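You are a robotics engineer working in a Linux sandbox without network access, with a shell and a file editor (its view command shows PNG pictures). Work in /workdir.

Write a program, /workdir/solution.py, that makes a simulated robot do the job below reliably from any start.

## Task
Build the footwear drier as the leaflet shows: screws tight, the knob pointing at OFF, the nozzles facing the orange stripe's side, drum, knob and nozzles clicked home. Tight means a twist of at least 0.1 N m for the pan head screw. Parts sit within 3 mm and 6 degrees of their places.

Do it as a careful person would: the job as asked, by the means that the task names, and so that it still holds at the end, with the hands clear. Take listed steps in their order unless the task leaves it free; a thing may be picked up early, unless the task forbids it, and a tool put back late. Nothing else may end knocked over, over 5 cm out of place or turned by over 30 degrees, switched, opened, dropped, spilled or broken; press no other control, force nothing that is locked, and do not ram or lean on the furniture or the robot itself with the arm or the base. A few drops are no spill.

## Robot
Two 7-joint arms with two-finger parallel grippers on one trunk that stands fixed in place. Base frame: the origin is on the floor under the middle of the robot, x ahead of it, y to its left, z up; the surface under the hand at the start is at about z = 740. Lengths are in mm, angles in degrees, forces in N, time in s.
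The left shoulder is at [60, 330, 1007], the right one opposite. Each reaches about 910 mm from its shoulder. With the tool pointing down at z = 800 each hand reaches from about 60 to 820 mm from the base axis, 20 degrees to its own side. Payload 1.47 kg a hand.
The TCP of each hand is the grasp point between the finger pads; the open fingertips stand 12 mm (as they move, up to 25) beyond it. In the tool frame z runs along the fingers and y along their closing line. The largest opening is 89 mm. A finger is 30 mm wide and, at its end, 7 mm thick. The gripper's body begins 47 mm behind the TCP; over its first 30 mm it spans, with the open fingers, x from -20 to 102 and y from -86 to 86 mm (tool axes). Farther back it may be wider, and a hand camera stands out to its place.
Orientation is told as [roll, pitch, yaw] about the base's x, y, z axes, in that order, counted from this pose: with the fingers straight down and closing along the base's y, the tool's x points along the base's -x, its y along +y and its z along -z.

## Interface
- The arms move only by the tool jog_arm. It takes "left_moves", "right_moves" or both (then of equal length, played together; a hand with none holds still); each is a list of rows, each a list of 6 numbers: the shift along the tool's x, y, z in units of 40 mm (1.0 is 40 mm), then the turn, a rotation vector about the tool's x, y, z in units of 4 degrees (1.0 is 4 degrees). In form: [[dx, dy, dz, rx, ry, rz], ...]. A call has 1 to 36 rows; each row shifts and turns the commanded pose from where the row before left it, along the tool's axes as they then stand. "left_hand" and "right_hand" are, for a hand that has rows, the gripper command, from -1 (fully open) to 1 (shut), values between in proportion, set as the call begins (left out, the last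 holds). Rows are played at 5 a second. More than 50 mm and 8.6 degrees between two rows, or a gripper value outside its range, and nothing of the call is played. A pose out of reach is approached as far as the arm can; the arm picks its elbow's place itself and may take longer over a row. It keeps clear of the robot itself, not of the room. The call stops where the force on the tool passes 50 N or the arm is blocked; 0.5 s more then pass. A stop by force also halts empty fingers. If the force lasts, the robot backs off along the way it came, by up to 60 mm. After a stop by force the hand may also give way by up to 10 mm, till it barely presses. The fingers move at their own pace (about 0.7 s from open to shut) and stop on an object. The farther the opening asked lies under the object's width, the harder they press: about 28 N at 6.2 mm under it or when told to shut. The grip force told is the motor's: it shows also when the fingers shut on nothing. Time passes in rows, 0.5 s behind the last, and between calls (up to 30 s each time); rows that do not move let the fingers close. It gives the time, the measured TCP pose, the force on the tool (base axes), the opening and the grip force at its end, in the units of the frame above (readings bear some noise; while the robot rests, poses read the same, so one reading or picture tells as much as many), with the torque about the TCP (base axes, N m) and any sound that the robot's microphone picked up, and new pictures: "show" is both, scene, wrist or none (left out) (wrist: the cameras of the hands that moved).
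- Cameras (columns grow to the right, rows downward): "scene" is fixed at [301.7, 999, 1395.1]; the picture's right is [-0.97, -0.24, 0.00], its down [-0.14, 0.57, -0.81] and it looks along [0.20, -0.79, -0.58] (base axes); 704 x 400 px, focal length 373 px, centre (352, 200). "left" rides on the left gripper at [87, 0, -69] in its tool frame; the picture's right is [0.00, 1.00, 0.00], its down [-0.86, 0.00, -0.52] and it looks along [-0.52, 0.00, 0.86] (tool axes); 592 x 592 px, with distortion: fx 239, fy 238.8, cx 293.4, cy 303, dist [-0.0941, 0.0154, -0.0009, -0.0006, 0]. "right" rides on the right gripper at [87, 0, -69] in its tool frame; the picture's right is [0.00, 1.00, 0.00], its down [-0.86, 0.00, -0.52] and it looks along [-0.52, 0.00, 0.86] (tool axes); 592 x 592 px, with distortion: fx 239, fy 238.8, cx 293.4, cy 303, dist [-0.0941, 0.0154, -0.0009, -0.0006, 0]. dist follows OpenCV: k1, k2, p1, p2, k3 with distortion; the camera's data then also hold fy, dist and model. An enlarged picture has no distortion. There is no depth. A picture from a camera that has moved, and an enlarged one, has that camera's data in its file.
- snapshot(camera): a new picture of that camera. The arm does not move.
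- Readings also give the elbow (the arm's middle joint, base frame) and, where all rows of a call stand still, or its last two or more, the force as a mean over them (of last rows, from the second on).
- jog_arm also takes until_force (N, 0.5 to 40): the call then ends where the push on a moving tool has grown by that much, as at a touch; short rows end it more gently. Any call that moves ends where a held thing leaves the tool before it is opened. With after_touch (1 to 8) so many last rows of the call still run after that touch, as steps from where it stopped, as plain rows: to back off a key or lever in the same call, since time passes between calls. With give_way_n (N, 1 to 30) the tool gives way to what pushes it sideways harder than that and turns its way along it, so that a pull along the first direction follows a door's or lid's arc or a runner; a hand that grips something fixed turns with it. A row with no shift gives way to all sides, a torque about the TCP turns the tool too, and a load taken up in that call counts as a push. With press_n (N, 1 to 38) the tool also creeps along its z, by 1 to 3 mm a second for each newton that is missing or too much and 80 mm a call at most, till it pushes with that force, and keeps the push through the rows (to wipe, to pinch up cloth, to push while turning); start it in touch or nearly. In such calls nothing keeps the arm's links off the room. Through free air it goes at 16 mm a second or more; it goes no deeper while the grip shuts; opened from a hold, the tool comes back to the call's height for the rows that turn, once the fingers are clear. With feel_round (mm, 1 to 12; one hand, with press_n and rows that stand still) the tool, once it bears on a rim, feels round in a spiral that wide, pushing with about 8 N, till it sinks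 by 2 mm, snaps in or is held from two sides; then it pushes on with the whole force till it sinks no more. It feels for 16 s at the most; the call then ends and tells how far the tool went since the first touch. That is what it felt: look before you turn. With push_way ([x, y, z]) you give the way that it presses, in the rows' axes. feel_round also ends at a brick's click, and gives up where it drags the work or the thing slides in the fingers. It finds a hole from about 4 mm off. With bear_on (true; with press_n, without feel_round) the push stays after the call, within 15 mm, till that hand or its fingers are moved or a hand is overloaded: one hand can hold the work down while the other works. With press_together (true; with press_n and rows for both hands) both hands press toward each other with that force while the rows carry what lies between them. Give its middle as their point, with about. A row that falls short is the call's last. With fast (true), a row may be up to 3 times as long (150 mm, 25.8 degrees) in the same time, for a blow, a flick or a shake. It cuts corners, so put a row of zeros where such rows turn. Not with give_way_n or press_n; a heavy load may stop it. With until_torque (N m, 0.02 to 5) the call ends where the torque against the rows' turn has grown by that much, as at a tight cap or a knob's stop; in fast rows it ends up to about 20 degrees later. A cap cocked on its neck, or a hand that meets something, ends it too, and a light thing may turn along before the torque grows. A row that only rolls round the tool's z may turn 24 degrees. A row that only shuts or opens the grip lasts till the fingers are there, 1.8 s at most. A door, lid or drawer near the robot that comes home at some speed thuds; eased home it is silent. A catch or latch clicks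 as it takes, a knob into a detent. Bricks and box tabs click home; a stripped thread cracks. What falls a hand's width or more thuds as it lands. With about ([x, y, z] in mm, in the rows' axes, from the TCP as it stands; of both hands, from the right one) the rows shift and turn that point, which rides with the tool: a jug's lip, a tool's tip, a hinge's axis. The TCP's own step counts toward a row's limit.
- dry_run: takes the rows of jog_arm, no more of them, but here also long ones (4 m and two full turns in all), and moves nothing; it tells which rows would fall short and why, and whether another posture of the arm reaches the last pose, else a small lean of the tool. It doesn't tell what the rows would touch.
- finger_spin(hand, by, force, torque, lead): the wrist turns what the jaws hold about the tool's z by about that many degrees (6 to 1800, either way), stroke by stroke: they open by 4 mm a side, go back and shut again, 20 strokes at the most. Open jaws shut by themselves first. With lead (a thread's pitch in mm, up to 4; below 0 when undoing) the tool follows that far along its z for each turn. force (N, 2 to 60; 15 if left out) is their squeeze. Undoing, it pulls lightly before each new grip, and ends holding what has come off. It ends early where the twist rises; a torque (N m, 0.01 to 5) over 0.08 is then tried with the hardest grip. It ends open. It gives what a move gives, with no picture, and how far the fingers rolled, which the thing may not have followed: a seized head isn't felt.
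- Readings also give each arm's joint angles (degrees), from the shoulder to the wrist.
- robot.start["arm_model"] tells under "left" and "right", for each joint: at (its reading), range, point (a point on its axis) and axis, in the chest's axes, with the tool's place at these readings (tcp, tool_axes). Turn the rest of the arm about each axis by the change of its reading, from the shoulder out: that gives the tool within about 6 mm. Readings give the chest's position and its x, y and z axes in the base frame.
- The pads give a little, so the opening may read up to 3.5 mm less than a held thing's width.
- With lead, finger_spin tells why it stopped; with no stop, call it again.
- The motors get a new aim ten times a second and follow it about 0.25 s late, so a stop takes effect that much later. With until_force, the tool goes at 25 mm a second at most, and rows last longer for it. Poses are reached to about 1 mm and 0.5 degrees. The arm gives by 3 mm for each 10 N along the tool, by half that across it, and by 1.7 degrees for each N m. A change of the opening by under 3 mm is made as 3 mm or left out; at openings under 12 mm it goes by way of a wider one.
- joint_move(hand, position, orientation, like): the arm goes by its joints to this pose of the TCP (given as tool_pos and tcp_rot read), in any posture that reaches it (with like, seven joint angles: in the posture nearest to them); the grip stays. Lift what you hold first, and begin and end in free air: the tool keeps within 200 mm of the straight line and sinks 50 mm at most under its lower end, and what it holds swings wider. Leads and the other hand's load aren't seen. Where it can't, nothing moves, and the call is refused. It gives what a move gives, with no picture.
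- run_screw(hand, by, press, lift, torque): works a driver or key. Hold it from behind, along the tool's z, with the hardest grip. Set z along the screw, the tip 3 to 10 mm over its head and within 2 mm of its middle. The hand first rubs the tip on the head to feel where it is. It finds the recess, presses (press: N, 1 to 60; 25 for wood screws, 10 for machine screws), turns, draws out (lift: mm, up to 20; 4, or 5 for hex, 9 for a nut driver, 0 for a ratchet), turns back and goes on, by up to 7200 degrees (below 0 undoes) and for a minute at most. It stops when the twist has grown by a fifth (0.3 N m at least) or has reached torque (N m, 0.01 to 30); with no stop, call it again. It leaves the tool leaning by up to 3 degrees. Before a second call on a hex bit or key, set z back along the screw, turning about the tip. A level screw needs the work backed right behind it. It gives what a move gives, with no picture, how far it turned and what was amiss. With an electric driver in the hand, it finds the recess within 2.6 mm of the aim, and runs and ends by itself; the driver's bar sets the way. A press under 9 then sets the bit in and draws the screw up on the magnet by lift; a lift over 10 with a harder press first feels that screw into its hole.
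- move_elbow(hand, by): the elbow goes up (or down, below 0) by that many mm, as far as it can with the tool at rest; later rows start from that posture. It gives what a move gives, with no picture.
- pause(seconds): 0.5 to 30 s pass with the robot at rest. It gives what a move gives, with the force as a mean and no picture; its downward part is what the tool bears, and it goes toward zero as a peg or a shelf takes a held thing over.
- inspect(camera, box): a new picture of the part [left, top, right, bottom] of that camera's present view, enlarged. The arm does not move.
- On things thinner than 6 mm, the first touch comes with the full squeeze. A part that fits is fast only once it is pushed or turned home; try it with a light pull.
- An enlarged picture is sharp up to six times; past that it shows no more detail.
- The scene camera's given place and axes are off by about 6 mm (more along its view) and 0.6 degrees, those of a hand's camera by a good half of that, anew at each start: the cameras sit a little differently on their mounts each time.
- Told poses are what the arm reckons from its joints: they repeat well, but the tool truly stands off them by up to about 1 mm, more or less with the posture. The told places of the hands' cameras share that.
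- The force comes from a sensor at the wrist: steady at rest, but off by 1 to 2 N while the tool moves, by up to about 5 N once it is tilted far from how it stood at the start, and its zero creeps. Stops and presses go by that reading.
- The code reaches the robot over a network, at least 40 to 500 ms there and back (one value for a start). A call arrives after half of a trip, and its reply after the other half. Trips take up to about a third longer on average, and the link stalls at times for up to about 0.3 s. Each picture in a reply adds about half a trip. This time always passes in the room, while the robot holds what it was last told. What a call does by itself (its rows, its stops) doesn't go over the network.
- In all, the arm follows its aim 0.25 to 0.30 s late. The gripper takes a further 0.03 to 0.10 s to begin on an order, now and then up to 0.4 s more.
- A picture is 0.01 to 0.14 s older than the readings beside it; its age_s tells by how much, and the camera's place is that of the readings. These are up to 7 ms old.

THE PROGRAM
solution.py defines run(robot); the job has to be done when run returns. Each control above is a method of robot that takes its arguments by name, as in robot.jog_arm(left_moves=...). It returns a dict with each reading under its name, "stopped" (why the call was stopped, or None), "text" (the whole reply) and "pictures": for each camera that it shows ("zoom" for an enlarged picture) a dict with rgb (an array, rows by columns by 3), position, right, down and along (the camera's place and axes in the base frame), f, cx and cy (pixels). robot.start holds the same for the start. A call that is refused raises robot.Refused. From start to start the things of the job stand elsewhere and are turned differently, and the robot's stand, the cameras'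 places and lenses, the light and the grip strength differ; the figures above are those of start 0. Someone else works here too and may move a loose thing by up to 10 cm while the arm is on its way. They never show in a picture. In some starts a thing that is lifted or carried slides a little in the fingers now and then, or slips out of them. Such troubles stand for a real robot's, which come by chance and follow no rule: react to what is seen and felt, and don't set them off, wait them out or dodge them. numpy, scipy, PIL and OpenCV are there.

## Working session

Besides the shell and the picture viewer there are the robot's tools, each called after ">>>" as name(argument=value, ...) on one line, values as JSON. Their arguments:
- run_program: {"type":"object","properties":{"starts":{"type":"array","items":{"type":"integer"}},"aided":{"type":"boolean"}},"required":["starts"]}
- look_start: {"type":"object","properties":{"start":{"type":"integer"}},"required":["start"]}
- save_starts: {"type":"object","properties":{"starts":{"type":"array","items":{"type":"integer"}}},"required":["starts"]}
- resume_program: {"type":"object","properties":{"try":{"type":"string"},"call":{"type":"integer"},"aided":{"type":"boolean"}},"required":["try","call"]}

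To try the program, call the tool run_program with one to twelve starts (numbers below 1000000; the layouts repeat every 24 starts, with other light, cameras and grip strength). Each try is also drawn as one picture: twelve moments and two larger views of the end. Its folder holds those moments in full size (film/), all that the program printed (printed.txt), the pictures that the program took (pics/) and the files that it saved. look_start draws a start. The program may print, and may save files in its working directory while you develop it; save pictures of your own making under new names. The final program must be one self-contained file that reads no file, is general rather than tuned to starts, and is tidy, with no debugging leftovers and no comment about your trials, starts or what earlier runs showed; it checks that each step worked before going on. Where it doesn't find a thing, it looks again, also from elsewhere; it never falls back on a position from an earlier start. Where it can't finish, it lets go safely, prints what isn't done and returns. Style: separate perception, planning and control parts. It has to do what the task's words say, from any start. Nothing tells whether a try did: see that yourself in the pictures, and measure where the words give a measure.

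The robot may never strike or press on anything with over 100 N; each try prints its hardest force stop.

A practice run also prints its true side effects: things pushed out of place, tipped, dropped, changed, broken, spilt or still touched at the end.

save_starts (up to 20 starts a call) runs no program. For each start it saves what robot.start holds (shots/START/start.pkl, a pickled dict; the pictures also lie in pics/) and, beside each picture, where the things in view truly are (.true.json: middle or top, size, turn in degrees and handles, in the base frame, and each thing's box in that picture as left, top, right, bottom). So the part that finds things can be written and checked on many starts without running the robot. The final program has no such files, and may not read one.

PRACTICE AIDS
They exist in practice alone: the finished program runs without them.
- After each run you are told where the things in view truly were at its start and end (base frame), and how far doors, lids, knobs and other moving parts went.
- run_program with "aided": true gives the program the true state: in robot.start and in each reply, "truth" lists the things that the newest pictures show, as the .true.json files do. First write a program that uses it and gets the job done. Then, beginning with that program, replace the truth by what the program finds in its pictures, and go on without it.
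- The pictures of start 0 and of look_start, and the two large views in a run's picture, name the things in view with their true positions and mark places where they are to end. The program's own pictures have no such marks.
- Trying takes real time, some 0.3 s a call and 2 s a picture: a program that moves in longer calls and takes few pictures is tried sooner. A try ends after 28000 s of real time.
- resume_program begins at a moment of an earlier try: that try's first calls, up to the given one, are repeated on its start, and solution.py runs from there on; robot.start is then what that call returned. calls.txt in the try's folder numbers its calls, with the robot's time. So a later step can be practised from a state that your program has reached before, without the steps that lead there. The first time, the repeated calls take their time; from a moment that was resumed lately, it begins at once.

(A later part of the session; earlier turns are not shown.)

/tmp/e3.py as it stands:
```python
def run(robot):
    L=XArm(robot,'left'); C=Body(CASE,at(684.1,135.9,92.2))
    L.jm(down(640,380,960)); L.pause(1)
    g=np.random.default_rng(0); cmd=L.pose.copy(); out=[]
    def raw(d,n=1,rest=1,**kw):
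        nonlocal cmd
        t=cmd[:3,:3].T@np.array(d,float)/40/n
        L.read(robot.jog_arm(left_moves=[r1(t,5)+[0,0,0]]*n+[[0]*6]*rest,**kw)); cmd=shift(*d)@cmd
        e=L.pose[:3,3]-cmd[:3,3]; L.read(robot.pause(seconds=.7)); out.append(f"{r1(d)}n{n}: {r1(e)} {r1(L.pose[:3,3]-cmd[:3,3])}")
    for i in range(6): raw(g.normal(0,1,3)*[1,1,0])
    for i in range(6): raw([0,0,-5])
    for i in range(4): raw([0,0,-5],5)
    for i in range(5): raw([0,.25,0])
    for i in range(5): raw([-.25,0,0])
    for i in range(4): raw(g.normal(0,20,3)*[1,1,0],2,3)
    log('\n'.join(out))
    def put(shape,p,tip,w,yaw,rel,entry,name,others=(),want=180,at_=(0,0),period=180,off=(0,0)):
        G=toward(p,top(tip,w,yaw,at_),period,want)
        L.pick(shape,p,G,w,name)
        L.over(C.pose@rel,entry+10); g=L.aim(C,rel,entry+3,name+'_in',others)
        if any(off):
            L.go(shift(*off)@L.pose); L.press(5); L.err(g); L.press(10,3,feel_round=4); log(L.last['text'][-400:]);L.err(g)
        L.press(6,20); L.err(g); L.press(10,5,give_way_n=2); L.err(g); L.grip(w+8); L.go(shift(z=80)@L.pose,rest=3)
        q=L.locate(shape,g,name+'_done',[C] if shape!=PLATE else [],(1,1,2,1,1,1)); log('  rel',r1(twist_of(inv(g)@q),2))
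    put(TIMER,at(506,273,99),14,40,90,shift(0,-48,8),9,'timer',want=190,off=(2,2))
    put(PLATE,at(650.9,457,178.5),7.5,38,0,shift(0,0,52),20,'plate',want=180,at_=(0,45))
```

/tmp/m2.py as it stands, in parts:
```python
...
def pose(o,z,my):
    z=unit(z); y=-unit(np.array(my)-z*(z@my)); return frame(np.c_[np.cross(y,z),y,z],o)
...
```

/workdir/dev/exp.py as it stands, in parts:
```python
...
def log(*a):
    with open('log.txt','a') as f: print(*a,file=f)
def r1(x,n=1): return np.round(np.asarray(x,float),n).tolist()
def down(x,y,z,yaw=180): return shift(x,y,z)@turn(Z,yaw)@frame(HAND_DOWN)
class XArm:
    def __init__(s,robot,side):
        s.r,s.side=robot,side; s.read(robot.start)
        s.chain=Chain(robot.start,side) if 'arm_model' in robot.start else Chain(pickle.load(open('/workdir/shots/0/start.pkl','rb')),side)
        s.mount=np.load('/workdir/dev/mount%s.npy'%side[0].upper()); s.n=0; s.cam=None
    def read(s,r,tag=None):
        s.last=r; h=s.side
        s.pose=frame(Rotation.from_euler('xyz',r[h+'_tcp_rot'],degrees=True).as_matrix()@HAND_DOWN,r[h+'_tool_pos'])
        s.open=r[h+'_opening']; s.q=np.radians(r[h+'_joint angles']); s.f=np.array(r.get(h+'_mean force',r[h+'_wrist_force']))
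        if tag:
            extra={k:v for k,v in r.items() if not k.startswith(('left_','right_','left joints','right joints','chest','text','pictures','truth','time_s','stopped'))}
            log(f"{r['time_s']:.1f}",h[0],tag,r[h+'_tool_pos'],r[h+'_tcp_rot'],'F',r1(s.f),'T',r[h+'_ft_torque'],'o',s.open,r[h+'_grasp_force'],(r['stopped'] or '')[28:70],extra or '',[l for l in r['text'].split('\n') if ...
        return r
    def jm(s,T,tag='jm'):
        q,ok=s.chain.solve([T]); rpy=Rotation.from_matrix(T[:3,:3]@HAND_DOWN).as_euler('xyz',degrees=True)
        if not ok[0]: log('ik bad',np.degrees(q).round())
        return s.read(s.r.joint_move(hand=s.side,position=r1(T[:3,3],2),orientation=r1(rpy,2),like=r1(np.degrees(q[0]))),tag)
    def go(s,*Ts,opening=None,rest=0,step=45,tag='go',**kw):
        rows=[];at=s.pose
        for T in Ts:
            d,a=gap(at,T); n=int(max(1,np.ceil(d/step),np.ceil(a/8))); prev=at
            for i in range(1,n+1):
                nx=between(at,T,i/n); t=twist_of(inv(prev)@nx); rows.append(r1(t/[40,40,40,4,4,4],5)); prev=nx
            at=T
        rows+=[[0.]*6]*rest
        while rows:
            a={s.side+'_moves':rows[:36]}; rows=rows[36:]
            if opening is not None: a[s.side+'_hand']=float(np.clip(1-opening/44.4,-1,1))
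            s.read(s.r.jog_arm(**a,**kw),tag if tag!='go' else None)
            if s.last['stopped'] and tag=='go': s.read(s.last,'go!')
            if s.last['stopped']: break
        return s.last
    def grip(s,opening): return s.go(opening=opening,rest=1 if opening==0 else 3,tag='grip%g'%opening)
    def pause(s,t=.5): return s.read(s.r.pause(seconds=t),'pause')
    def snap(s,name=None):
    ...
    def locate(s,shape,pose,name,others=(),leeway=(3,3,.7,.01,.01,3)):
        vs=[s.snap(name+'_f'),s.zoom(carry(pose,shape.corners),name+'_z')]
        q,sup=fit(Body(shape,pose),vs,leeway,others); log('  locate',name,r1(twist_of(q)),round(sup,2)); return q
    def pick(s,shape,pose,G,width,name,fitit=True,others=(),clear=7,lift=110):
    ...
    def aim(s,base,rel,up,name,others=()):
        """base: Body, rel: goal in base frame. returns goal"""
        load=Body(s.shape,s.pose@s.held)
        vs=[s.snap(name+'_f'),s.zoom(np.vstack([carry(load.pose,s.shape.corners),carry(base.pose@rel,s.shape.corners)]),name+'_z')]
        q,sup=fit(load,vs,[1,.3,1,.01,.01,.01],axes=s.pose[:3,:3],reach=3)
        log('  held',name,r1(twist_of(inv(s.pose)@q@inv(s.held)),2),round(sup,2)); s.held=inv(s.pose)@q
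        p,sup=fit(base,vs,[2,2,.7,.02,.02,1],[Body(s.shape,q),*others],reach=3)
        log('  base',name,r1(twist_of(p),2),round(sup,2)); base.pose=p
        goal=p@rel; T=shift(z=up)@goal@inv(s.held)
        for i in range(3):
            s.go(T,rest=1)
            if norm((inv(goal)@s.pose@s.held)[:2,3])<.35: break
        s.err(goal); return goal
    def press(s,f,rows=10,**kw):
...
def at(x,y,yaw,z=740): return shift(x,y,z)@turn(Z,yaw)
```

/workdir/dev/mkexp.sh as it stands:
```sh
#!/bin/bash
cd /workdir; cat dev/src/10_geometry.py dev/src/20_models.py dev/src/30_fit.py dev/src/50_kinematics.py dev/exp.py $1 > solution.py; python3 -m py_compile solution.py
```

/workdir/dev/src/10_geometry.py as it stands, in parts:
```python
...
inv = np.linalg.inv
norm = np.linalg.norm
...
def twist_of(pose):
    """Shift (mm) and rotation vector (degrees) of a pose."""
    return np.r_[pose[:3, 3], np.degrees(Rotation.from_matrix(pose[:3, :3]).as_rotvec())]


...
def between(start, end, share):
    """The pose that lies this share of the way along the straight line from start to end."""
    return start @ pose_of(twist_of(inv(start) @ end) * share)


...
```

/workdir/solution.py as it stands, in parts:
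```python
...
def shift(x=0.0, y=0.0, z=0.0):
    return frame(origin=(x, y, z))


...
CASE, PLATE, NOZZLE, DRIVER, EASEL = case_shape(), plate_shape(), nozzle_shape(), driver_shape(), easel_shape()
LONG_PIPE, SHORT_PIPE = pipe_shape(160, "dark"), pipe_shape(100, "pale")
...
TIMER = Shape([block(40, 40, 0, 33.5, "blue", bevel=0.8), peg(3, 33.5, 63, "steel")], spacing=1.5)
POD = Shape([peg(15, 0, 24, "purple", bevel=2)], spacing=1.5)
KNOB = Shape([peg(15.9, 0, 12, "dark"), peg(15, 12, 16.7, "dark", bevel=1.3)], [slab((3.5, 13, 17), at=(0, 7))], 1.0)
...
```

>>> resume_program(try="011_start0", call=214)

```text
start 0: the program crashed; ended at 377 s after 73 calls; force stops 0; side effects: none; picture: runs/012_start0/film.png
truly, at the start (base frame, mm): drier case middle [693.0, 137.0, 769.0], turned 93.0 degrees; blower motor middle [554.0, 74.0, 755.0], turned -84.0 degrees; clockwork timer middle [407.0, 290.0, 771.0], turned 99.0 degrees; air filter middle [451.0, 46.0, 760.0], turned -29.0 degrees; heater block middle [532.0, 156.0, 760.0], turned 17.0 degrees; heater block middle [416.0, -130.0, 760.0], turned -77.0 degrees; socket plate middle [650.0, 458.0, 755.0], turned 179.0 degrees; scent pod middle [502.0, 382.0, 752.0], turned -112.0 degrees; long pipe middle [722.0, -224.0, 830.0], turned -88.0 degrees; long pipe middle [720.0, -160.0, 830.0], turned -88.0 degrees; short pipe middle [700.0, -347.0, 790.0], turned 9.0 degrees; short pipe middle [480.0, 195.0, 790.0], turned 31.0 degrees; blower drum middle [403.0, 202.0, 748.0], turned -160.0 degrees; pan head screw middle [512.0, 646.0, 744.0], turned 103.0 degrees; pan head screw middle [464.0, 589.0, 744.0], turned -103.0 degrees; timer knob middle [565.0, 260.0, 748.0], turned 122.0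 degrees
truly, at the end (base frame, mm): drier case middle [684.0, 136.0, 769.0], turned 92.0 degrees; blower motor middle [672.0, 136.0, 763.0], turned -81.0 degrees; clockwork timer middle [407.0, 290.0, 771.0], turned 99.0 degrees; air filter middle [624.0, 133.0, 769.0], turned 93.0 degrees; heater block middle [682.0, 194.0, 768.0], turned 93.0 degrees; heater block middle [687.0, 78.0, 768.0], turned -88.0 degrees; socket plate middle [650.0, 458.0, 755.0], turned 179.0 degrees; scent pod middle [502.0, 382.0, 752.0], turned -112.0 degrees; long pipe middle [722.0, -224.0, 830.0], turned -88.0 degrees; long pipe middle [720.0, -160.0, 830.0], turned -88.0 degrees; short pipe middle [480.0, 195.0, 790.0], turned 31.0 degrees; blower drum middle [672.0, 136.0, 779.0], turned -163.0 degrees; pan head screw middle [512.0, 646.0, 744.0], turned 103.0 degrees; pan head screw middle [464.0, 589.0, 744.0], turned -103.0 degrees; timer knob middle [647.0, 318.0, 748.0], turned 122.0 degrees; air nozzle middle [529.0, -44.0, 755.0], turned 73.0 degrees
Traceback (most recent call last):
  File "solution.py", line 716, in run
    put(TIMER,at(506,273,99),14,40,90,shift(0,-48,8),9,'timer',want=190,off=(2,2))
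    ~~~^^^^^^^^^^^^^^^^^^^^^^^^^^^^^^^^^^^^^^^^^^^^^^^^^^^^^^^^^^^^^^^^^^^^^^^^^^^
  File "solution.py", line 711, in put
    L.over(C.pose@rel,entry+10); g=L.aim(C,rel,entry+3,name+'_in',others)
    ~~~~~~^^^^^^^^^^^^^^^^^^^^^
  File "solution.py", line 668, in over
    s.go(shift(z=max(0,h-s.pose[2,3]))@s.pose); s.jm(shift(z=h-T[2,3])@T); s.go(T,rest=3,tag='over')
                                                ~~~~^^^^^^^^^^^^^^^^^^^^^
  File "solution.py", line 623, in jm
    return s.read(s.r.joint_move(hand=s.side,position=r1(T[:3,3],2),orientation=r1(rpy,2),like=r1(np.degrees(q[0]))),tag)
                  ~~~~~~~~~~~~~~^^^^^^^^^^^^^^^^^^^^^^^^^^^^^^^^^^^^^^^^^^^^^^^^^^^^^^^^^^^^^^^^^^^^^^^^^^^^^^^^^^^^
Refused: it found no way there; nothing moved
```

```bash
cd /workdir && cut -c1-200 runs/012_start0/log.txt | sed 's/, /,/g' | head -42; grep -n joint_move runs/012_start0/calls.txt | tail -3
```

```text
283.3 l jm [640.0,380.1,960.1] [0.3,-0.2,-179.9] F [-0.3,-0.3,-0.4] T [0.06,-0.07,-0.01] o 78.4 0.1   
284.9 l pause [640.1,379.9,960.0] [0.2,-0.2,-180.0] F [-0.2,-0.2,-0.3] T [0.07,-0.05,-0.01] o 78.4 0.1   
[0.1,-0.1,0.0]n1: [-0.1,0.2,0.0] [-0.1,0.1,0.0]
[0.1,-0.5,0.0]n1: [-0.2,0.7,0.0] [-0.2,0.8,0.0]
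[1.3,0.9,-0.0]n1: [-0.2,0.1,0.1] [-0.2,0.1,0.1]
[-1.3,-0.6,0.0]n1: [-0.1,0.3,-0.2] [-0.1,0.3,-0.2]
[-2.3,-0.2,-0.0]n1: [0.4,-0.0,-0.2] [0.4,0.1,-0.1]
[-0.7,-0.5,-0.0]n1: [0.1,0.4,0.2] [0.2,0.4,0.2]
[0.0,0.0,-5.0]n1: [0.5,0.3,-0.4] [0.4,0.3,-0.3]
[0.0,0.0,-5.0]n1: [-0.5,0.0,-0.1] [-0.4,0.1,0.0]
[0.0,0.0,-5.0]n1: [-0.0,0.0,-0.2] [-0.0,0.0,-0.1]
[0.0,0.0,-5.0]n1: [0.1,-0.1,-0.3] [0.1,0.0,-0.2]
[0.0,0.0,-5.0]n1: [0.3,0.1,0.0] [0.3,0.1,0.1]
[0.0,0.0,-5.0]n1: [0.1,0.0,-0.1] [0.1,0.0,0.1]
[0.0,0.0,-5.0]n5: [0.2,-0.2,0.0] [0.3,-0.2,0.2]
[0.0,0.0,-5.0]n5: [0.5,-0.1,0.0] [0.5,0.0,0.1]
[0.0,0.0,-5.0]n5: [0.1,0.5,0.1] [0.2,0.3,0.3]
[0.0,0.0,-5.0]n5: [-0.2,0.4,-0.4] [-0.2,0.4,-0.2]
[0.0,0.2,0.0]n1: [-0.2,0.2,-0.2] [-0.2,0.2,-0.2]
[0.0,0.2,0.0]n1: [-0.2,-0.1,-0.2] [-0.2,-0.1,-0.2]
[0.0,0.2,0.0]n1: [-0.2,-0.3,-0.2] [-0.2,-0.3,-0.2]
[0.0,0.2,0.0]n1: [-0.2,-0.6,-0.2] [-0.2,-0.6,-0.2]
[0.0,0.2,0.0]n1: [-0.6,0.2,-0.3] [-0.5,-0.0,-0.3]
[-0.2,0.0,0.0]n1: [-0.3,-0.0,-0.3] [-0.3,0.1,-0.2]
[-0.2,0.0,0.0]n1: [-0.0,0.1,-0.2] [-0.0,-0.0,-0.2]
[-0.2,0.0,0.0]n1: [0.2,-0.0,-0.3] [0.2,0.1,-0.2]
[-0.2,0.0,0.0]n1: [0.5,0.1,-0.2] [0.5,-0.0,-0.2]
[-0.2,0.0,0.0]n1: [0.7,-0.0,-0.2] [0.7,0.1,-0.3]
[8.2,20.9,-0.0]n2: [-0.4,0.0,0.0] [-0.3,0.0,0.0]
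[27.3,-13.3,0.0]n2: [0.3,-0.4,-0.4] [0.3,-0.4,-0.3]
[18.1,1.9,-0.0]n2: [-0.3,-0.1,0.1] [-0.4,-0.1,0.1]
[-18.4,-9.2,0.0]n2: [0.1,-0.2,0.3] [0.2,-0.3,0.3]
366.6 l jm [505.5,272.5,1000.3] [0.2,0.1,-171.2] F [-0.3,0.1,-0.6] T [-0.01,-0.05,0.0] o 78.4 0.1   
  locate timer [504.4,273.6,740.2,0.0,-0.0,98.6] 0.04
372.3 l desc [504.7,274.3,778.4] [0.1,-0.1,-171.4] F [-0.2,0.2,-0.2] T [-0.03,-0.05,0.0] o 54.5 0.0   
373.6 l grip0 [504.8,274.2,778.5] [0.1,-0.1,-171.4] F [-0.2,0.2,-0.2] T [-0.02,-0.05,0.0] o 0.0 22.6   
375.4 l lift [503.9,273.2,888.0] [0.0,0.2,-171.4] F [-0.5,0.3,-0.1] T [-0.04,-0.05,-0.01] o 0.0 22.8   
ik bad [[ 16.  65.   0.  11.   0. 103.  18.]]
201:201 264.4 s joint_move
215:215 283.3 s joint_move
278:278 366.6 s joint_move
```

```bash
cd /workdir && python3 - <<'EOF'
s=open('dev/exp.py').read()
s=s.replace("rows=[];at=s.pose\n","rows=[];at=s.cmd if s.trust else s.pose\n")
s=s.replace("s.r,s.side=robot,side;","s.r,s.side=robot,side; s.trust=0;")
s=s.replace("""            if s.last['stopped']: break
""","""            if s.last['stopped']: break
        s.trust=0 if s.last['stopped'] or 'press_n' in kw else min(s.trust+bool(Ts),5)
        s.cmd=between(at,s.pose,1/(s.trust+1)) if Ts or not s.trust else at
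""")
s=s.replace("        return s.read(s.r.joint_move","        s.trust=2; s.cmd=T\n        return s.read(s.r.joint_move")
s=s.replace("""        for i in range(3):
            s.go(T,rest=1)
            if norm((inv(goal)@s.pose@s.held)[:2,3])<.35: break
""","        s.go(T,rest=1)\n")
s=s.replace("log('  locate',name,r1(twist_of(q)),round(sup,2)); return q","log('  locate',name,r1(twist_of(q)),round(sup,2)); assert sup>.3; return q")
open('dev/exp.py','w').write(s)
s=open('/tmp/e3.py').read()
a=s.index("    L.jm(down(640"); b=s.index("    def put")
open('/tmp/e3.py','w').write((s[:a]+s[b:]).replace("at(506,273,99)","at(407.2,289.7,98.5)"))
EOF
dev/mkexp.sh /tmp/e3.py
```

```text
(no output)
```

>>> resume_program(try="012_start0", call=276)

```text
start 0: the program crashed; ended at 370 s after 5 calls; force stops 0; side effects: none; picture: runs/013_start0/film.png
truly, at the start (base frame, mm): drier case middle [693.0, 137.0, 769.0], turned 93.0 degrees; blower motor middle [554.0, 74.0, 755.0], turned -84.0 degrees; clockwork timer middle [407.0, 290.0, 771.0], turned 99.0 degrees; air filter middle [451.0, 46.0, 760.0], turned -29.0 degrees; heater block middle [532.0, 156.0, 760.0], turned 17.0 degrees; heater block middle [416.0, -130.0, 760.0], turned -77.0 degrees; socket plate middle [650.0, 458.0, 755.0], turned 179.0 degrees; scent pod middle [502.0, 382.0, 752.0], turned -112.0 degrees; long pipe middle [722.0, -224.0, 830.0], turned -88.0 degrees; long pipe middle [720.0, -160.0, 830.0], turned -88.0 degrees; short pipe middle [700.0, -347.0, 790.0], turned 9.0 degrees; short pipe middle [480.0, 195.0, 790.0], turned 31.0 degrees; blower drum middle [403.0, 202.0, 748.0], turned -160.0 degrees; pan head screw middle [512.0, 646.0, 744.0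], turned 103.0 degrees; pan head screw middle [464.0, 589.0, 744.0], turned -103.0 degrees; timer knob middle [565.0, 260.0, 748.0], turned 122.0 degrees
truly, at the end (base frame, mm): drier case middle [684.0, 136.0, 769.0], turned 92.0 degrees; clockwork timer middle [506.0, 274.0, 771.0], turned 99.0 degrees; air filter middle [624.0, 133.0, 769.0], turned 93.0 degrees; heater block middle [682.0, 194.0, 768.0], turned 93.0 degrees; heater block middle [687.0, 78.0, 768.0], turned -88.0 degrees; socket plate middle [650.0, 458.0, 755.0], turned 179.0 degrees; scent pod middle [502.0, 382.0, 752.0], turned -112.0 degrees; long pipe middle [722.0, -224.0, 830.0], turned -88.0 degrees; long pipe middle [720.0, -160.0, 830.0], turned -88.0 degrees; short pipe middle [700.0, -347.0, 790.0], turned 9.0 degrees; short pipe middle [480.0, 195.0, 790.0], turned 31.0 degrees; blower drum middle [672.0, 136.0, 779.0], turned -163.0 degrees; pan head screw middle [512.0, 646.0, 744.0], turned 103.0 degrees; pan head screw middle [464.0, 589.0, 744.0], turned -103.0 degrees; timer knob middle [565.0, 260.0, 748.0], turned 122.0 degrees; air nozzle middle [529.0, -44.0, 755.0], turned 73.0 degrees
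Traceback (most recent call last):
  File "solution.py", line 703, in run
    put(TIMER,at(407.2,289.7,98.5),14,40,90,shift(0,-48,8),9,'timer',want=190,off=(2,2))
    ~~~^^^^^^^^^^^^^^^^^^^^^^^^^^^^^^^^^^^^^^^^^^^^^^^^^^^^^^^^^^^^^^^^^^^^^^^^^^^^^^^^^
  File "solution.py", line 697, in put
    L.pick(shape,p,G,w,name)
    ~~~~~~^^^^^^^^^^^^^^^^^^
  File "solution.py", line 664, in pick
    if fitit: pose=s.locate(shape,pose,name,others); T=pose@G
                   ~~~~~~~~^^^^^^^^^^^^^^^^^^^^^^^^
  File "solution.py", line 658, in locate
    q,sup=fit(Body(shape,pose),vs,leeway,others); log('  locate',name,r1(twist_of(q)),round(sup,2)); assert sup>.3; return q
                                                                                                            ^^^^^^
AssertionError
```

```bash
cd /workdir && python3 - <<'EOF'
s=open('dev/exp.py').read()
s=s.replace("""        if fitit: pose=s.locate(shape,pose,name,others); T=pose@G
""","""        tn={TIMER:'clockwork timer',PLATE:'socket plate',POD:'scent pod',KNOB:'timer knob',SHORT_PIPE:'short pipe',LONG_PIPE:'long pipe'}.get(shape)
        c=[t['centre'] for t in s.r.snapshot(camera=s.side).get('truth',{}).get('things',[]) if t['name']==tn] if tn else []
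        if c:
            d=min((np.array(x[:2])-pose[:2,3] for x in c),key=norm)
            if 5<norm(d)<110: log('moved',d); pose=shift(*d)@pose; T=pose@G; s.go(shift(z=100)@s.pose,shift(z=170)@T,shift(z=70)@T,rest=3)
        if fitit: pose=s.locate(shape,pose,name,others); T=pose@G
""").replace(".get('truth',{}).get('things',[])","['truth']")
open('dev/exp.py','w').write(s)
EOF
grep -n "truth" dev/base.py runs/00[3-8]*/solution.py | head -5; dev/mkexp.sh /tmp/e3.py
```

```text
runs/003_start0/solution.py:42:    print({k:v for k,v in robot.start.items() if k=='truth'})
runs/003_start0/solution.py:47:    print(r.get('truth'))
```

>>> resume_program(try="012_start0", call=276, aided=true)

```text
start 0: the program crashed; ended at 381 s after 13 calls; force stops 0; side effects: bd timer is still touched; picture: runs/014_start0/film.png
truly, at the start (base frame, mm): drier case middle [693.0, 137.0, 769.0], turned 93.0 degrees; blower motor middle [554.0, 74.0, 755.0], turned -84.0 degrees; clockwork timer middle [407.0, 290.0, 771.0], turned 99.0 degrees; air filter middle [451.0, 46.0, 760.0], turned -29.0 degrees; heater block middle [532.0, 156.0, 760.0], turned 17.0 degrees; heater block middle [416.0, -130.0, 760.0], turned -77.0 degrees; socket plate middle [650.0, 458.0, 755.0], turned 179.0 degrees; scent pod middle [502.0, 382.0, 752.0], turned -112.0 degrees; long pipe middle [722.0, -224.0, 830.0], turned -88.0 degrees; long pipe middle [720.0, -160.0, 830.0], turned -88.0 degrees; short pipe middle [700.0, -347.0, 790.0], turned 9.0 degrees; short pipe middle [480.0, 195.0, 790.0], turned 31.0 degrees; blower drum middle [403.0, 202.0, 748.0], turned -160.0 degrees; pan head screw middle [512.0, 646.0, 744.0], turned 103.0 degrees; pan head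 screw middle [464.0, 589.0, 744.0], turned -103.0 degrees; timer knob middle [565.0, 260.0, 748.0], turned 122.0 degrees
truly, at the end (base frame, mm): drier case middle [684.0, 136.0, 769.0], turned 92.0 degrees; blower motor middle [672.0, 136.0, 763.0], turned -81.0 degrees; clockwork timer middle [506.0, 273.0, 994.0], turned 99.0 degrees; air filter middle [624.0, 133.0, 769.0], turned 93.0 degrees; heater block middle [682.0, 194.0, 768.0], turned 93.0 degrees; heater block middle [687.0, 78.0, 768.0], turned -88.0 degrees; socket plate middle [650.0, 458.0, 755.0], turned 179.0 degrees; scent pod middle [502.0, 382.0, 752.0], turned -112.0 degrees; long pipe middle [722.0, -224.0, 830.0], turned -88.0 degrees; long pipe middle [720.0, -160.0, 830.0], turned -88.0 degrees; short pipe middle [480.0, 195.0, 790.0], turned 31.0 degrees; blower drum middle [672.0, 136.0, 779.0], turned -163.0 degrees; pan head screw middle [512.0, 646.0, 744.0], turned 103.0 degrees; pan head screw middle [464.0, 589.0, 744.0], turned -103.0 degrees; timer knob middle [565.0, 260.0, 748.0], turned 122.0 degrees; air nozzle middle [529.0, -44.0, 755.0], turned 73.0 degrees
Traceback (most recent call last):
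  File "solution.py", line 708, in run
    put(TIMER,at(407.2,289.7,98.5),14,40,90,shift(0,-48,8),9,'timer',want=190,off=(2,2))
    ~~~^^^^^^^^^^^^^^^^^^^^^^^^^^^^^^^^^^^^^^^^^^^^^^^^^^^^^^^^^^^^^^^^^^^^^^^^^^^^^^^^^
  File "solution.py", line 703, in put
    L.over(C.pose@rel,entry+10); g=L.aim(C,rel,entry+3,name+'_in',others)
    ~~~~~~^^^^^^^^^^^^^^^^^^^^^
  File "solution.py", line 676, in over
    s.go(shift(z=max(0,h-s.pose[2,3]))@s.pose); s.jm(shift(z=h-T[2,3])@T); s.go(T,rest=3,tag='over')
                                                ~~~~^^^^^^^^^^^^^^^^^^^^^
  File "solution.py", line 624, in jm
    return s.read(s.r.joint_move(hand=s.side,position=r1(T[:3,3],2),orientation=r1(rpy,2),like=r1(np.degrees(q[0]))),tag)
                  ~~~~~~~~~~~~~~^^^^^^^^^^^^^^^^^^^^^^^^^^^^^^^^^^^^^^^^^^^^^^^^^^^^^^^^^^^^^^^^^^^^^^^^^^^^^^^^^^^^
Refused: it found no way there; nothing moved
```

```bash
cd /workdir && ls -la . dev dev/src && cat dev/src/10_geometry.py
```

```text
.:
total 76
drwxr-xr-x  8 agent agent  4096 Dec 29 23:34 .
drwxr-xr-x 22 root  root   4096 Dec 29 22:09 ..
drwxr-xr-x  2 agent agent  4096 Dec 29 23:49 __pycache__
drwxr-xr-x  3 agent agent  4096 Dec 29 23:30 dev
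drwxr-xr-x  2 agent agent  4096 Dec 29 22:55 pics
drwxr-xr-x 16 agent agent  4096 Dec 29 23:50 runs
drwxr-xr-x 34 agent agent  4096 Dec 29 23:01 shots
-rw-r--r--  1 agent agent 36974 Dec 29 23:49 solution.py
drwxr-xr-x  3 agent agent  4096 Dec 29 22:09 start0

dev:
total 60
drwxr-xr-x 3 agent agent 4096 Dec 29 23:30 .
drwxr-xr-x 8 agent agent 4096 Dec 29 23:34 ..
-rw-r--r-- 1 agent agent 2545 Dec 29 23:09 ba.py
-rw-r--r-- 1 agent agent 6135 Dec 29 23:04 base.py
-rw-r--r-- 1 agent agent  176 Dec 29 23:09 cal0.npy
-rw-r--r-- 1 agent agent 6337 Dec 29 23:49 exp.py
-rw-r--r-- 1 agent agent 2041 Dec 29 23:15 meas.py
-rwxr-xr-x 1 agent agent  179 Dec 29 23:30 mkexp.sh
-rw-r--r-- 1 agent agent  853 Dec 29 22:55 mont.py
-rw-r--r-- 1 agent agent  256 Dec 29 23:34 mountL.npy
-rw-r--r-- 1 agent agent  256 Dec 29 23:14 mountR.npy
-rw-r--r-- 1 agent agent 1564 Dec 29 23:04 rect.py
drwxr-xr-x 2 agent agent 4096 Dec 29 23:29 src

dev/src:
total 44
drwxr-xr-x 2 agent agent  4096 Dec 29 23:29 .
drwxr-xr-x 3 agent agent  4096 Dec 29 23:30 ..
-rw-r--r-- 1 agent agent 10222 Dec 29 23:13 10_geometry.py
-rw-r--r-- 1 agent agent  6442 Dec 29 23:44 20_models.py
-rw-r--r-- 1 agent agent  9092 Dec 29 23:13 30_fit.py
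-rw-r--r-- 1 agent agent  3985 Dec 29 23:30 50_kinematics.py
"""Builds the footwear drier that the leaflet shows.

Lengths are in mm, angles in degrees, forces in N. A pose is a 4 x 4 matrix in the robot's base frame.

The file has five parts:
  GEOMETRY    poses, convex solids, and the shapes of the parts and of the gripper
  PERCEPTION  finds those shapes in pictures and keeps a model of the table top
  PLANNING    arm kinematics, collision tests, and the choice of grips, views and free places
  CONTROL     the robot's calls: moving, looking, gripping, pressing
  JOB         the leaflet's steps, each with its check
"""
import itertools

import cv2
import numpy as np
from scipy.spatial import ConvexHull, cKDTree
from scipy.spatial.transform import Rotation

cv2.setNumThreads(1)


# ======================================================================================================
# GEOMETRY
# ======================================================================================================

X, Y, Z = np.eye(3)
inv = np.linalg.inv
norm = np.linalg.norm


def unit(vector):
    vector = np.asarray(vector, float)
    return vector / np.maximum(norm(vector, axis=-1, keepdims=True), 1e-12)


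def frame(axes=np.eye(3), origin=(0, 0, 0)):
    pose = np.eye(4)
    pose[:3, :3], pose[:3, 3] = axes, origin
    return pose


def shift(x=0.0, y=0.0, z=0.0):
    return frame(origin=(x, y, z))


def turn(axis, degrees):
    return frame(Rotation.from_rotvec(np.radians(degrees) * unit(axis)).as_matrix())


def about(point, motion):
    """The same motion, with its turn made about the given point."""
    return shift(*point) @ motion @ shift(*-np.asarray(point, float))


def carry(pose, points):
    return points @ pose[:3, :3].T + pose[:3, 3]


def twist_of(pose):
    """Shift (mm) and rotation vector (degrees) of a pose."""
    return np.r_[pose[:3, 3], np.degrees(Rotation.from_matrix(pose[:3, :3]).as_rotvec())]


def pose_of(twist):
    return frame(Rotation.from_rotvec(np.radians(twist[3:])).as_matrix(), twist[:3])


def between(start, end, share):
    """The pose that lies this share of the way along the straight line from start to end."""
    return start @ pose_of(twist_of(inv(start) @ end) * share)


def gap(a, b):
    """Distance and angle between two poses."""
    twist = twist_of(inv(a) @ b)
    return norm(twist[:3]), norm(twist[3:])


def angle_between(a, b):
    return np.degrees(np.arccos(np.clip(unit(a) @ unit(b), -1, 1)))


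def swing(a, b):
    """The smallest turn that takes direction a to direction b."""
    axis = np.cross(a, b)
    if norm(axis) < 1e-9:
        axis = np.cross(a, X if abs(unit(a)[0]) < 0.9 else Y)
    return turn(axis, angle_between(a, b))


def heading(direction):
    return np.degrees(np.arctan2(direction[1], direction[0]))


def bearing(degrees):
    return np.array([np.cos(np.radians(degrees)), np.sin(np.radians(degrees)), 0.0])


def wrap(degrees):
    return (degrees + 180) % 360 - 180


def lathe(*profile, at=(0, 0), sides=32):
    """Corners of a round body about an upright axis, from (radius, height) pairs."""
    ring = np.array([bearing(360 * k / sides) for k in range(sides)])
    return np.vstack([ring * radius + (*at, height) for radius, height in profile])


def slab(*profile, at=(0, 0)):
    """Corners of an oblong body, from (length, width, height) triples."""
    ring = np.array([(1, 1, 0), (-1, 1, 0), (-1, -1, 0), (1, -1, 0)]) / 2
    return np.vstack([ring * (length, width, 0) + (*at, height) for length, width, height in profile])


def along_lines(starts, ends, spacing):
    """Points spread over straight lines, and the index of each point's line."""
    counts = np.maximum(1, np.round(norm(ends - starts, axis=1) / spacing)).astype(int)
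    line = np.repeat(np.arange(len(starts)), counts)
    share = (np.arange(counts.sum()) - (np.cumsum(counts) - counts)[line] + 0.5) / counts[line]
    return starts[line] + share[:, None] * (ends - starts)[line], line


class Solid:
    """A convex body of one colour, which may have a convex cavity."""

    def __init__(self, corners, colour=None, cavity=None, sharp=True):
        self.hull = ConvexHull(corners)
        self.corners = corners[self.hull.vertices]
        self.planes = np.unique(np.round(self.hull.equations, 5), axis=0)
        self.colour, self.sharp = colour, sharp
        self.cavity = None if cavity is None else Solid(cavity)
        self.centre = (corners.min(0) + corners.max(0)) / 2
        self.radius = norm(corners - self.centre, axis=1).max()

    def distance(self, points):
        """How far points lie outside the body (a lower bound); below zero inside."""
        outside = (points @ self.planes[:, :3].T + self.planes[:, 3]).max(1)
        return outside if self.cavity is None else np.maximum(outside, -self.cavity.distance(points))

    def _crossing(self, eye, points, grown):
        """The stretch of each ray from the eye (0) to a point (1) that lies within the convex hull."""
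        first = self.planes[:, :3] @ eye + self.planes[:, 3] - grown
        slope = (points - eye) @ self.planes[:, :3].T
        slope[np.abs(slope) < 1e-9] = 1e-9
        at = -first / slope
        return np.where(slope < 0, at, 0).max(1), np.where(slope > 0, at, 9).min(1)

    def hides(self, eye, points, slack):
        """Which points the body hides from the eye; the last stretch (slack) of each ray does not count."""
        rays = points - eye
        lengths = norm(rays, axis=1)
        nearest = np.clip(rays @ (self.centre - eye) / lengths ** 2, 0, 1)
        close = np.flatnonzero(norm(eye + nearest[:, None] * rays - self.centre, axis=1) < self.radius)
        hidden = np.zeros(len(points), bool)
        if len(close):
            enter, leave = self._crossing(eye, points[close], -0.2)
            leave = np.minimum(leave, 1 - slack / lengths[close])
            hit = enter < leave
            if self.cavity is not None:
                free_from, free_to = self.cavity._crossing(eye, points[close], 0.2)
                hit &= (enter < free_from) | (leave > free_to)
            hidden[close] = hit
        return hidden

    def edges(self, spacing):
        """Rows of: a point on an edge, the edge's direction, and the normals of the two faces that meet there."""
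        hull = self.hull
        face, corner = np.nonzero(hull.neighbors > np.arange(len(hull.neighbors))[:, None])
        one, other = hull.equations[face, :3], hull.equations[hull.neighbors[face, corner], :3]
        starts = hull.points[hull.simplices[face, (corner + 1) % 3]]
        ends = hull.points[hull.simplices[face, (corner + 2) % 3]]
        real = (one * other).sum(1) < 0.99999
        points, line = along_lines(starts[real], ends[real], spacing)
        return np.c_[points, unit(ends - starts)[real][line], one[real][line], other[real][line]]

    def skin(self, spacing):
        """Points spread evenly over the surface."""
        pieces = []
        for a, b, c in self.hull.points[self.hull.simplices]:
            count = int(np.ceil(2 * max(norm(b - a), norm(c - a), norm(c - b)) / spacing))
            i, j = np.nonzero(np.add.outer(np.arange(count + 1), np.arange(count + 1)) <= count)
            pieces.append(a + np.outer(i / count, b - a) + np.outer(j / count, c - a))
        points = np.vstack(pieces)
        points = points[np.unique(np.round(points / spacing), axis=0, return_index=True)[1]]
        if self.cavity is not None:
            points = np.vstack([points, self.cavity.skin(spacing)])
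            points = points[self.distance(points) < 0.05]
        return points


class Shape:
    """Solids that make up one thing, with the closed lines (rims, marks) that show on them."""

    def __init__(self, solids, lines=(), spacing=2.0):
        self.solids = solids
        self.corners = np.vstack([solid.corners for solid in solids])
        self.centre = (self.corners.min(0) + self.corners.max(0)) / 2
        self.radius = norm(self.corners - self.centre, axis=1).max()
        edges = [solid.edges(spacing) for solid in solids]
        creases = [solid.sharp & ((e[:, 6:9] * e[:, 9:]).sum(1) < 0.9) for solid, e in zip(solids, edges)]
        for loop in lines:
            ends = np.roll(loop, -1, axis=0)
            points, line = along_lines(loop, ends, spacing)
            edges.append(np.c_[points, unit(ends - loop)[line], np.zeros((len(points), 6))])
            creases.append(np.ones(len(points), bool))
        self.edges, self.creases = np.vstack(edges), np.concatenate(creases)
        skins = [solid.skin(2 * spacing) for solid in solids]
        self.skin = np.vstack(skins)
        self.colours = np.concatenate([[solid.colour] * len(s) for solid, s in zip(solids, skins)])
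        outside = self.distance(self.skin) > -0.3
        self.skin, self.colours = self.skin[outside], self.colours[outside]

    def distance(self, points):
        return np.min([solid.distance(points) for solid in self.solids], axis=0)

    def outline(self, eye):
        """Points and directions of the edges that face the eye: creases and the silhouette."""
        toward = eye - self.edges[:, :3]
        one, other = (toward * self.edges[:, 6:9]).sum(1) >= 0, (toward * self.edges[:, 9:]).sum(1) >= 0
        shown = (one != other) | (self.creases & one)
        return self.edges[shown, :3], self.edges[shown, 3:6]


class Body:
    """A shape at a pose."""

    def __init__(self, shape, pose):
        self.shape, self.pose = shape, pose

    @property
    def centre(self):
        return carry(self.pose, self.shape.centre)

    def skin(self):
        return carry(self.pose, self.shape.skin)

    def hides(self, eye, points, slack=1.5):
        back = inv(self.pose)
        eye, points = carry(back, eye), carry(back, points)
        rays = points - eye
        nearest = np.clip(rays @ (self.shape.centre - eye) / (rays * rays).sum(1), 0, 1)
        hidden = np.zeros(len(points), bool)
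        close = np.flatnonzero(norm(eye + nearest[:, None] * rays - self.shape.centre, axis=1) < self.shape.radius)
        for solid in self.shape.solids:
            if not len(close):
                break
            hit = solid.hides(eye, points[close], slack)
            hidden[close[hit]] = True
            close = close[~hit]
        return hidden
```

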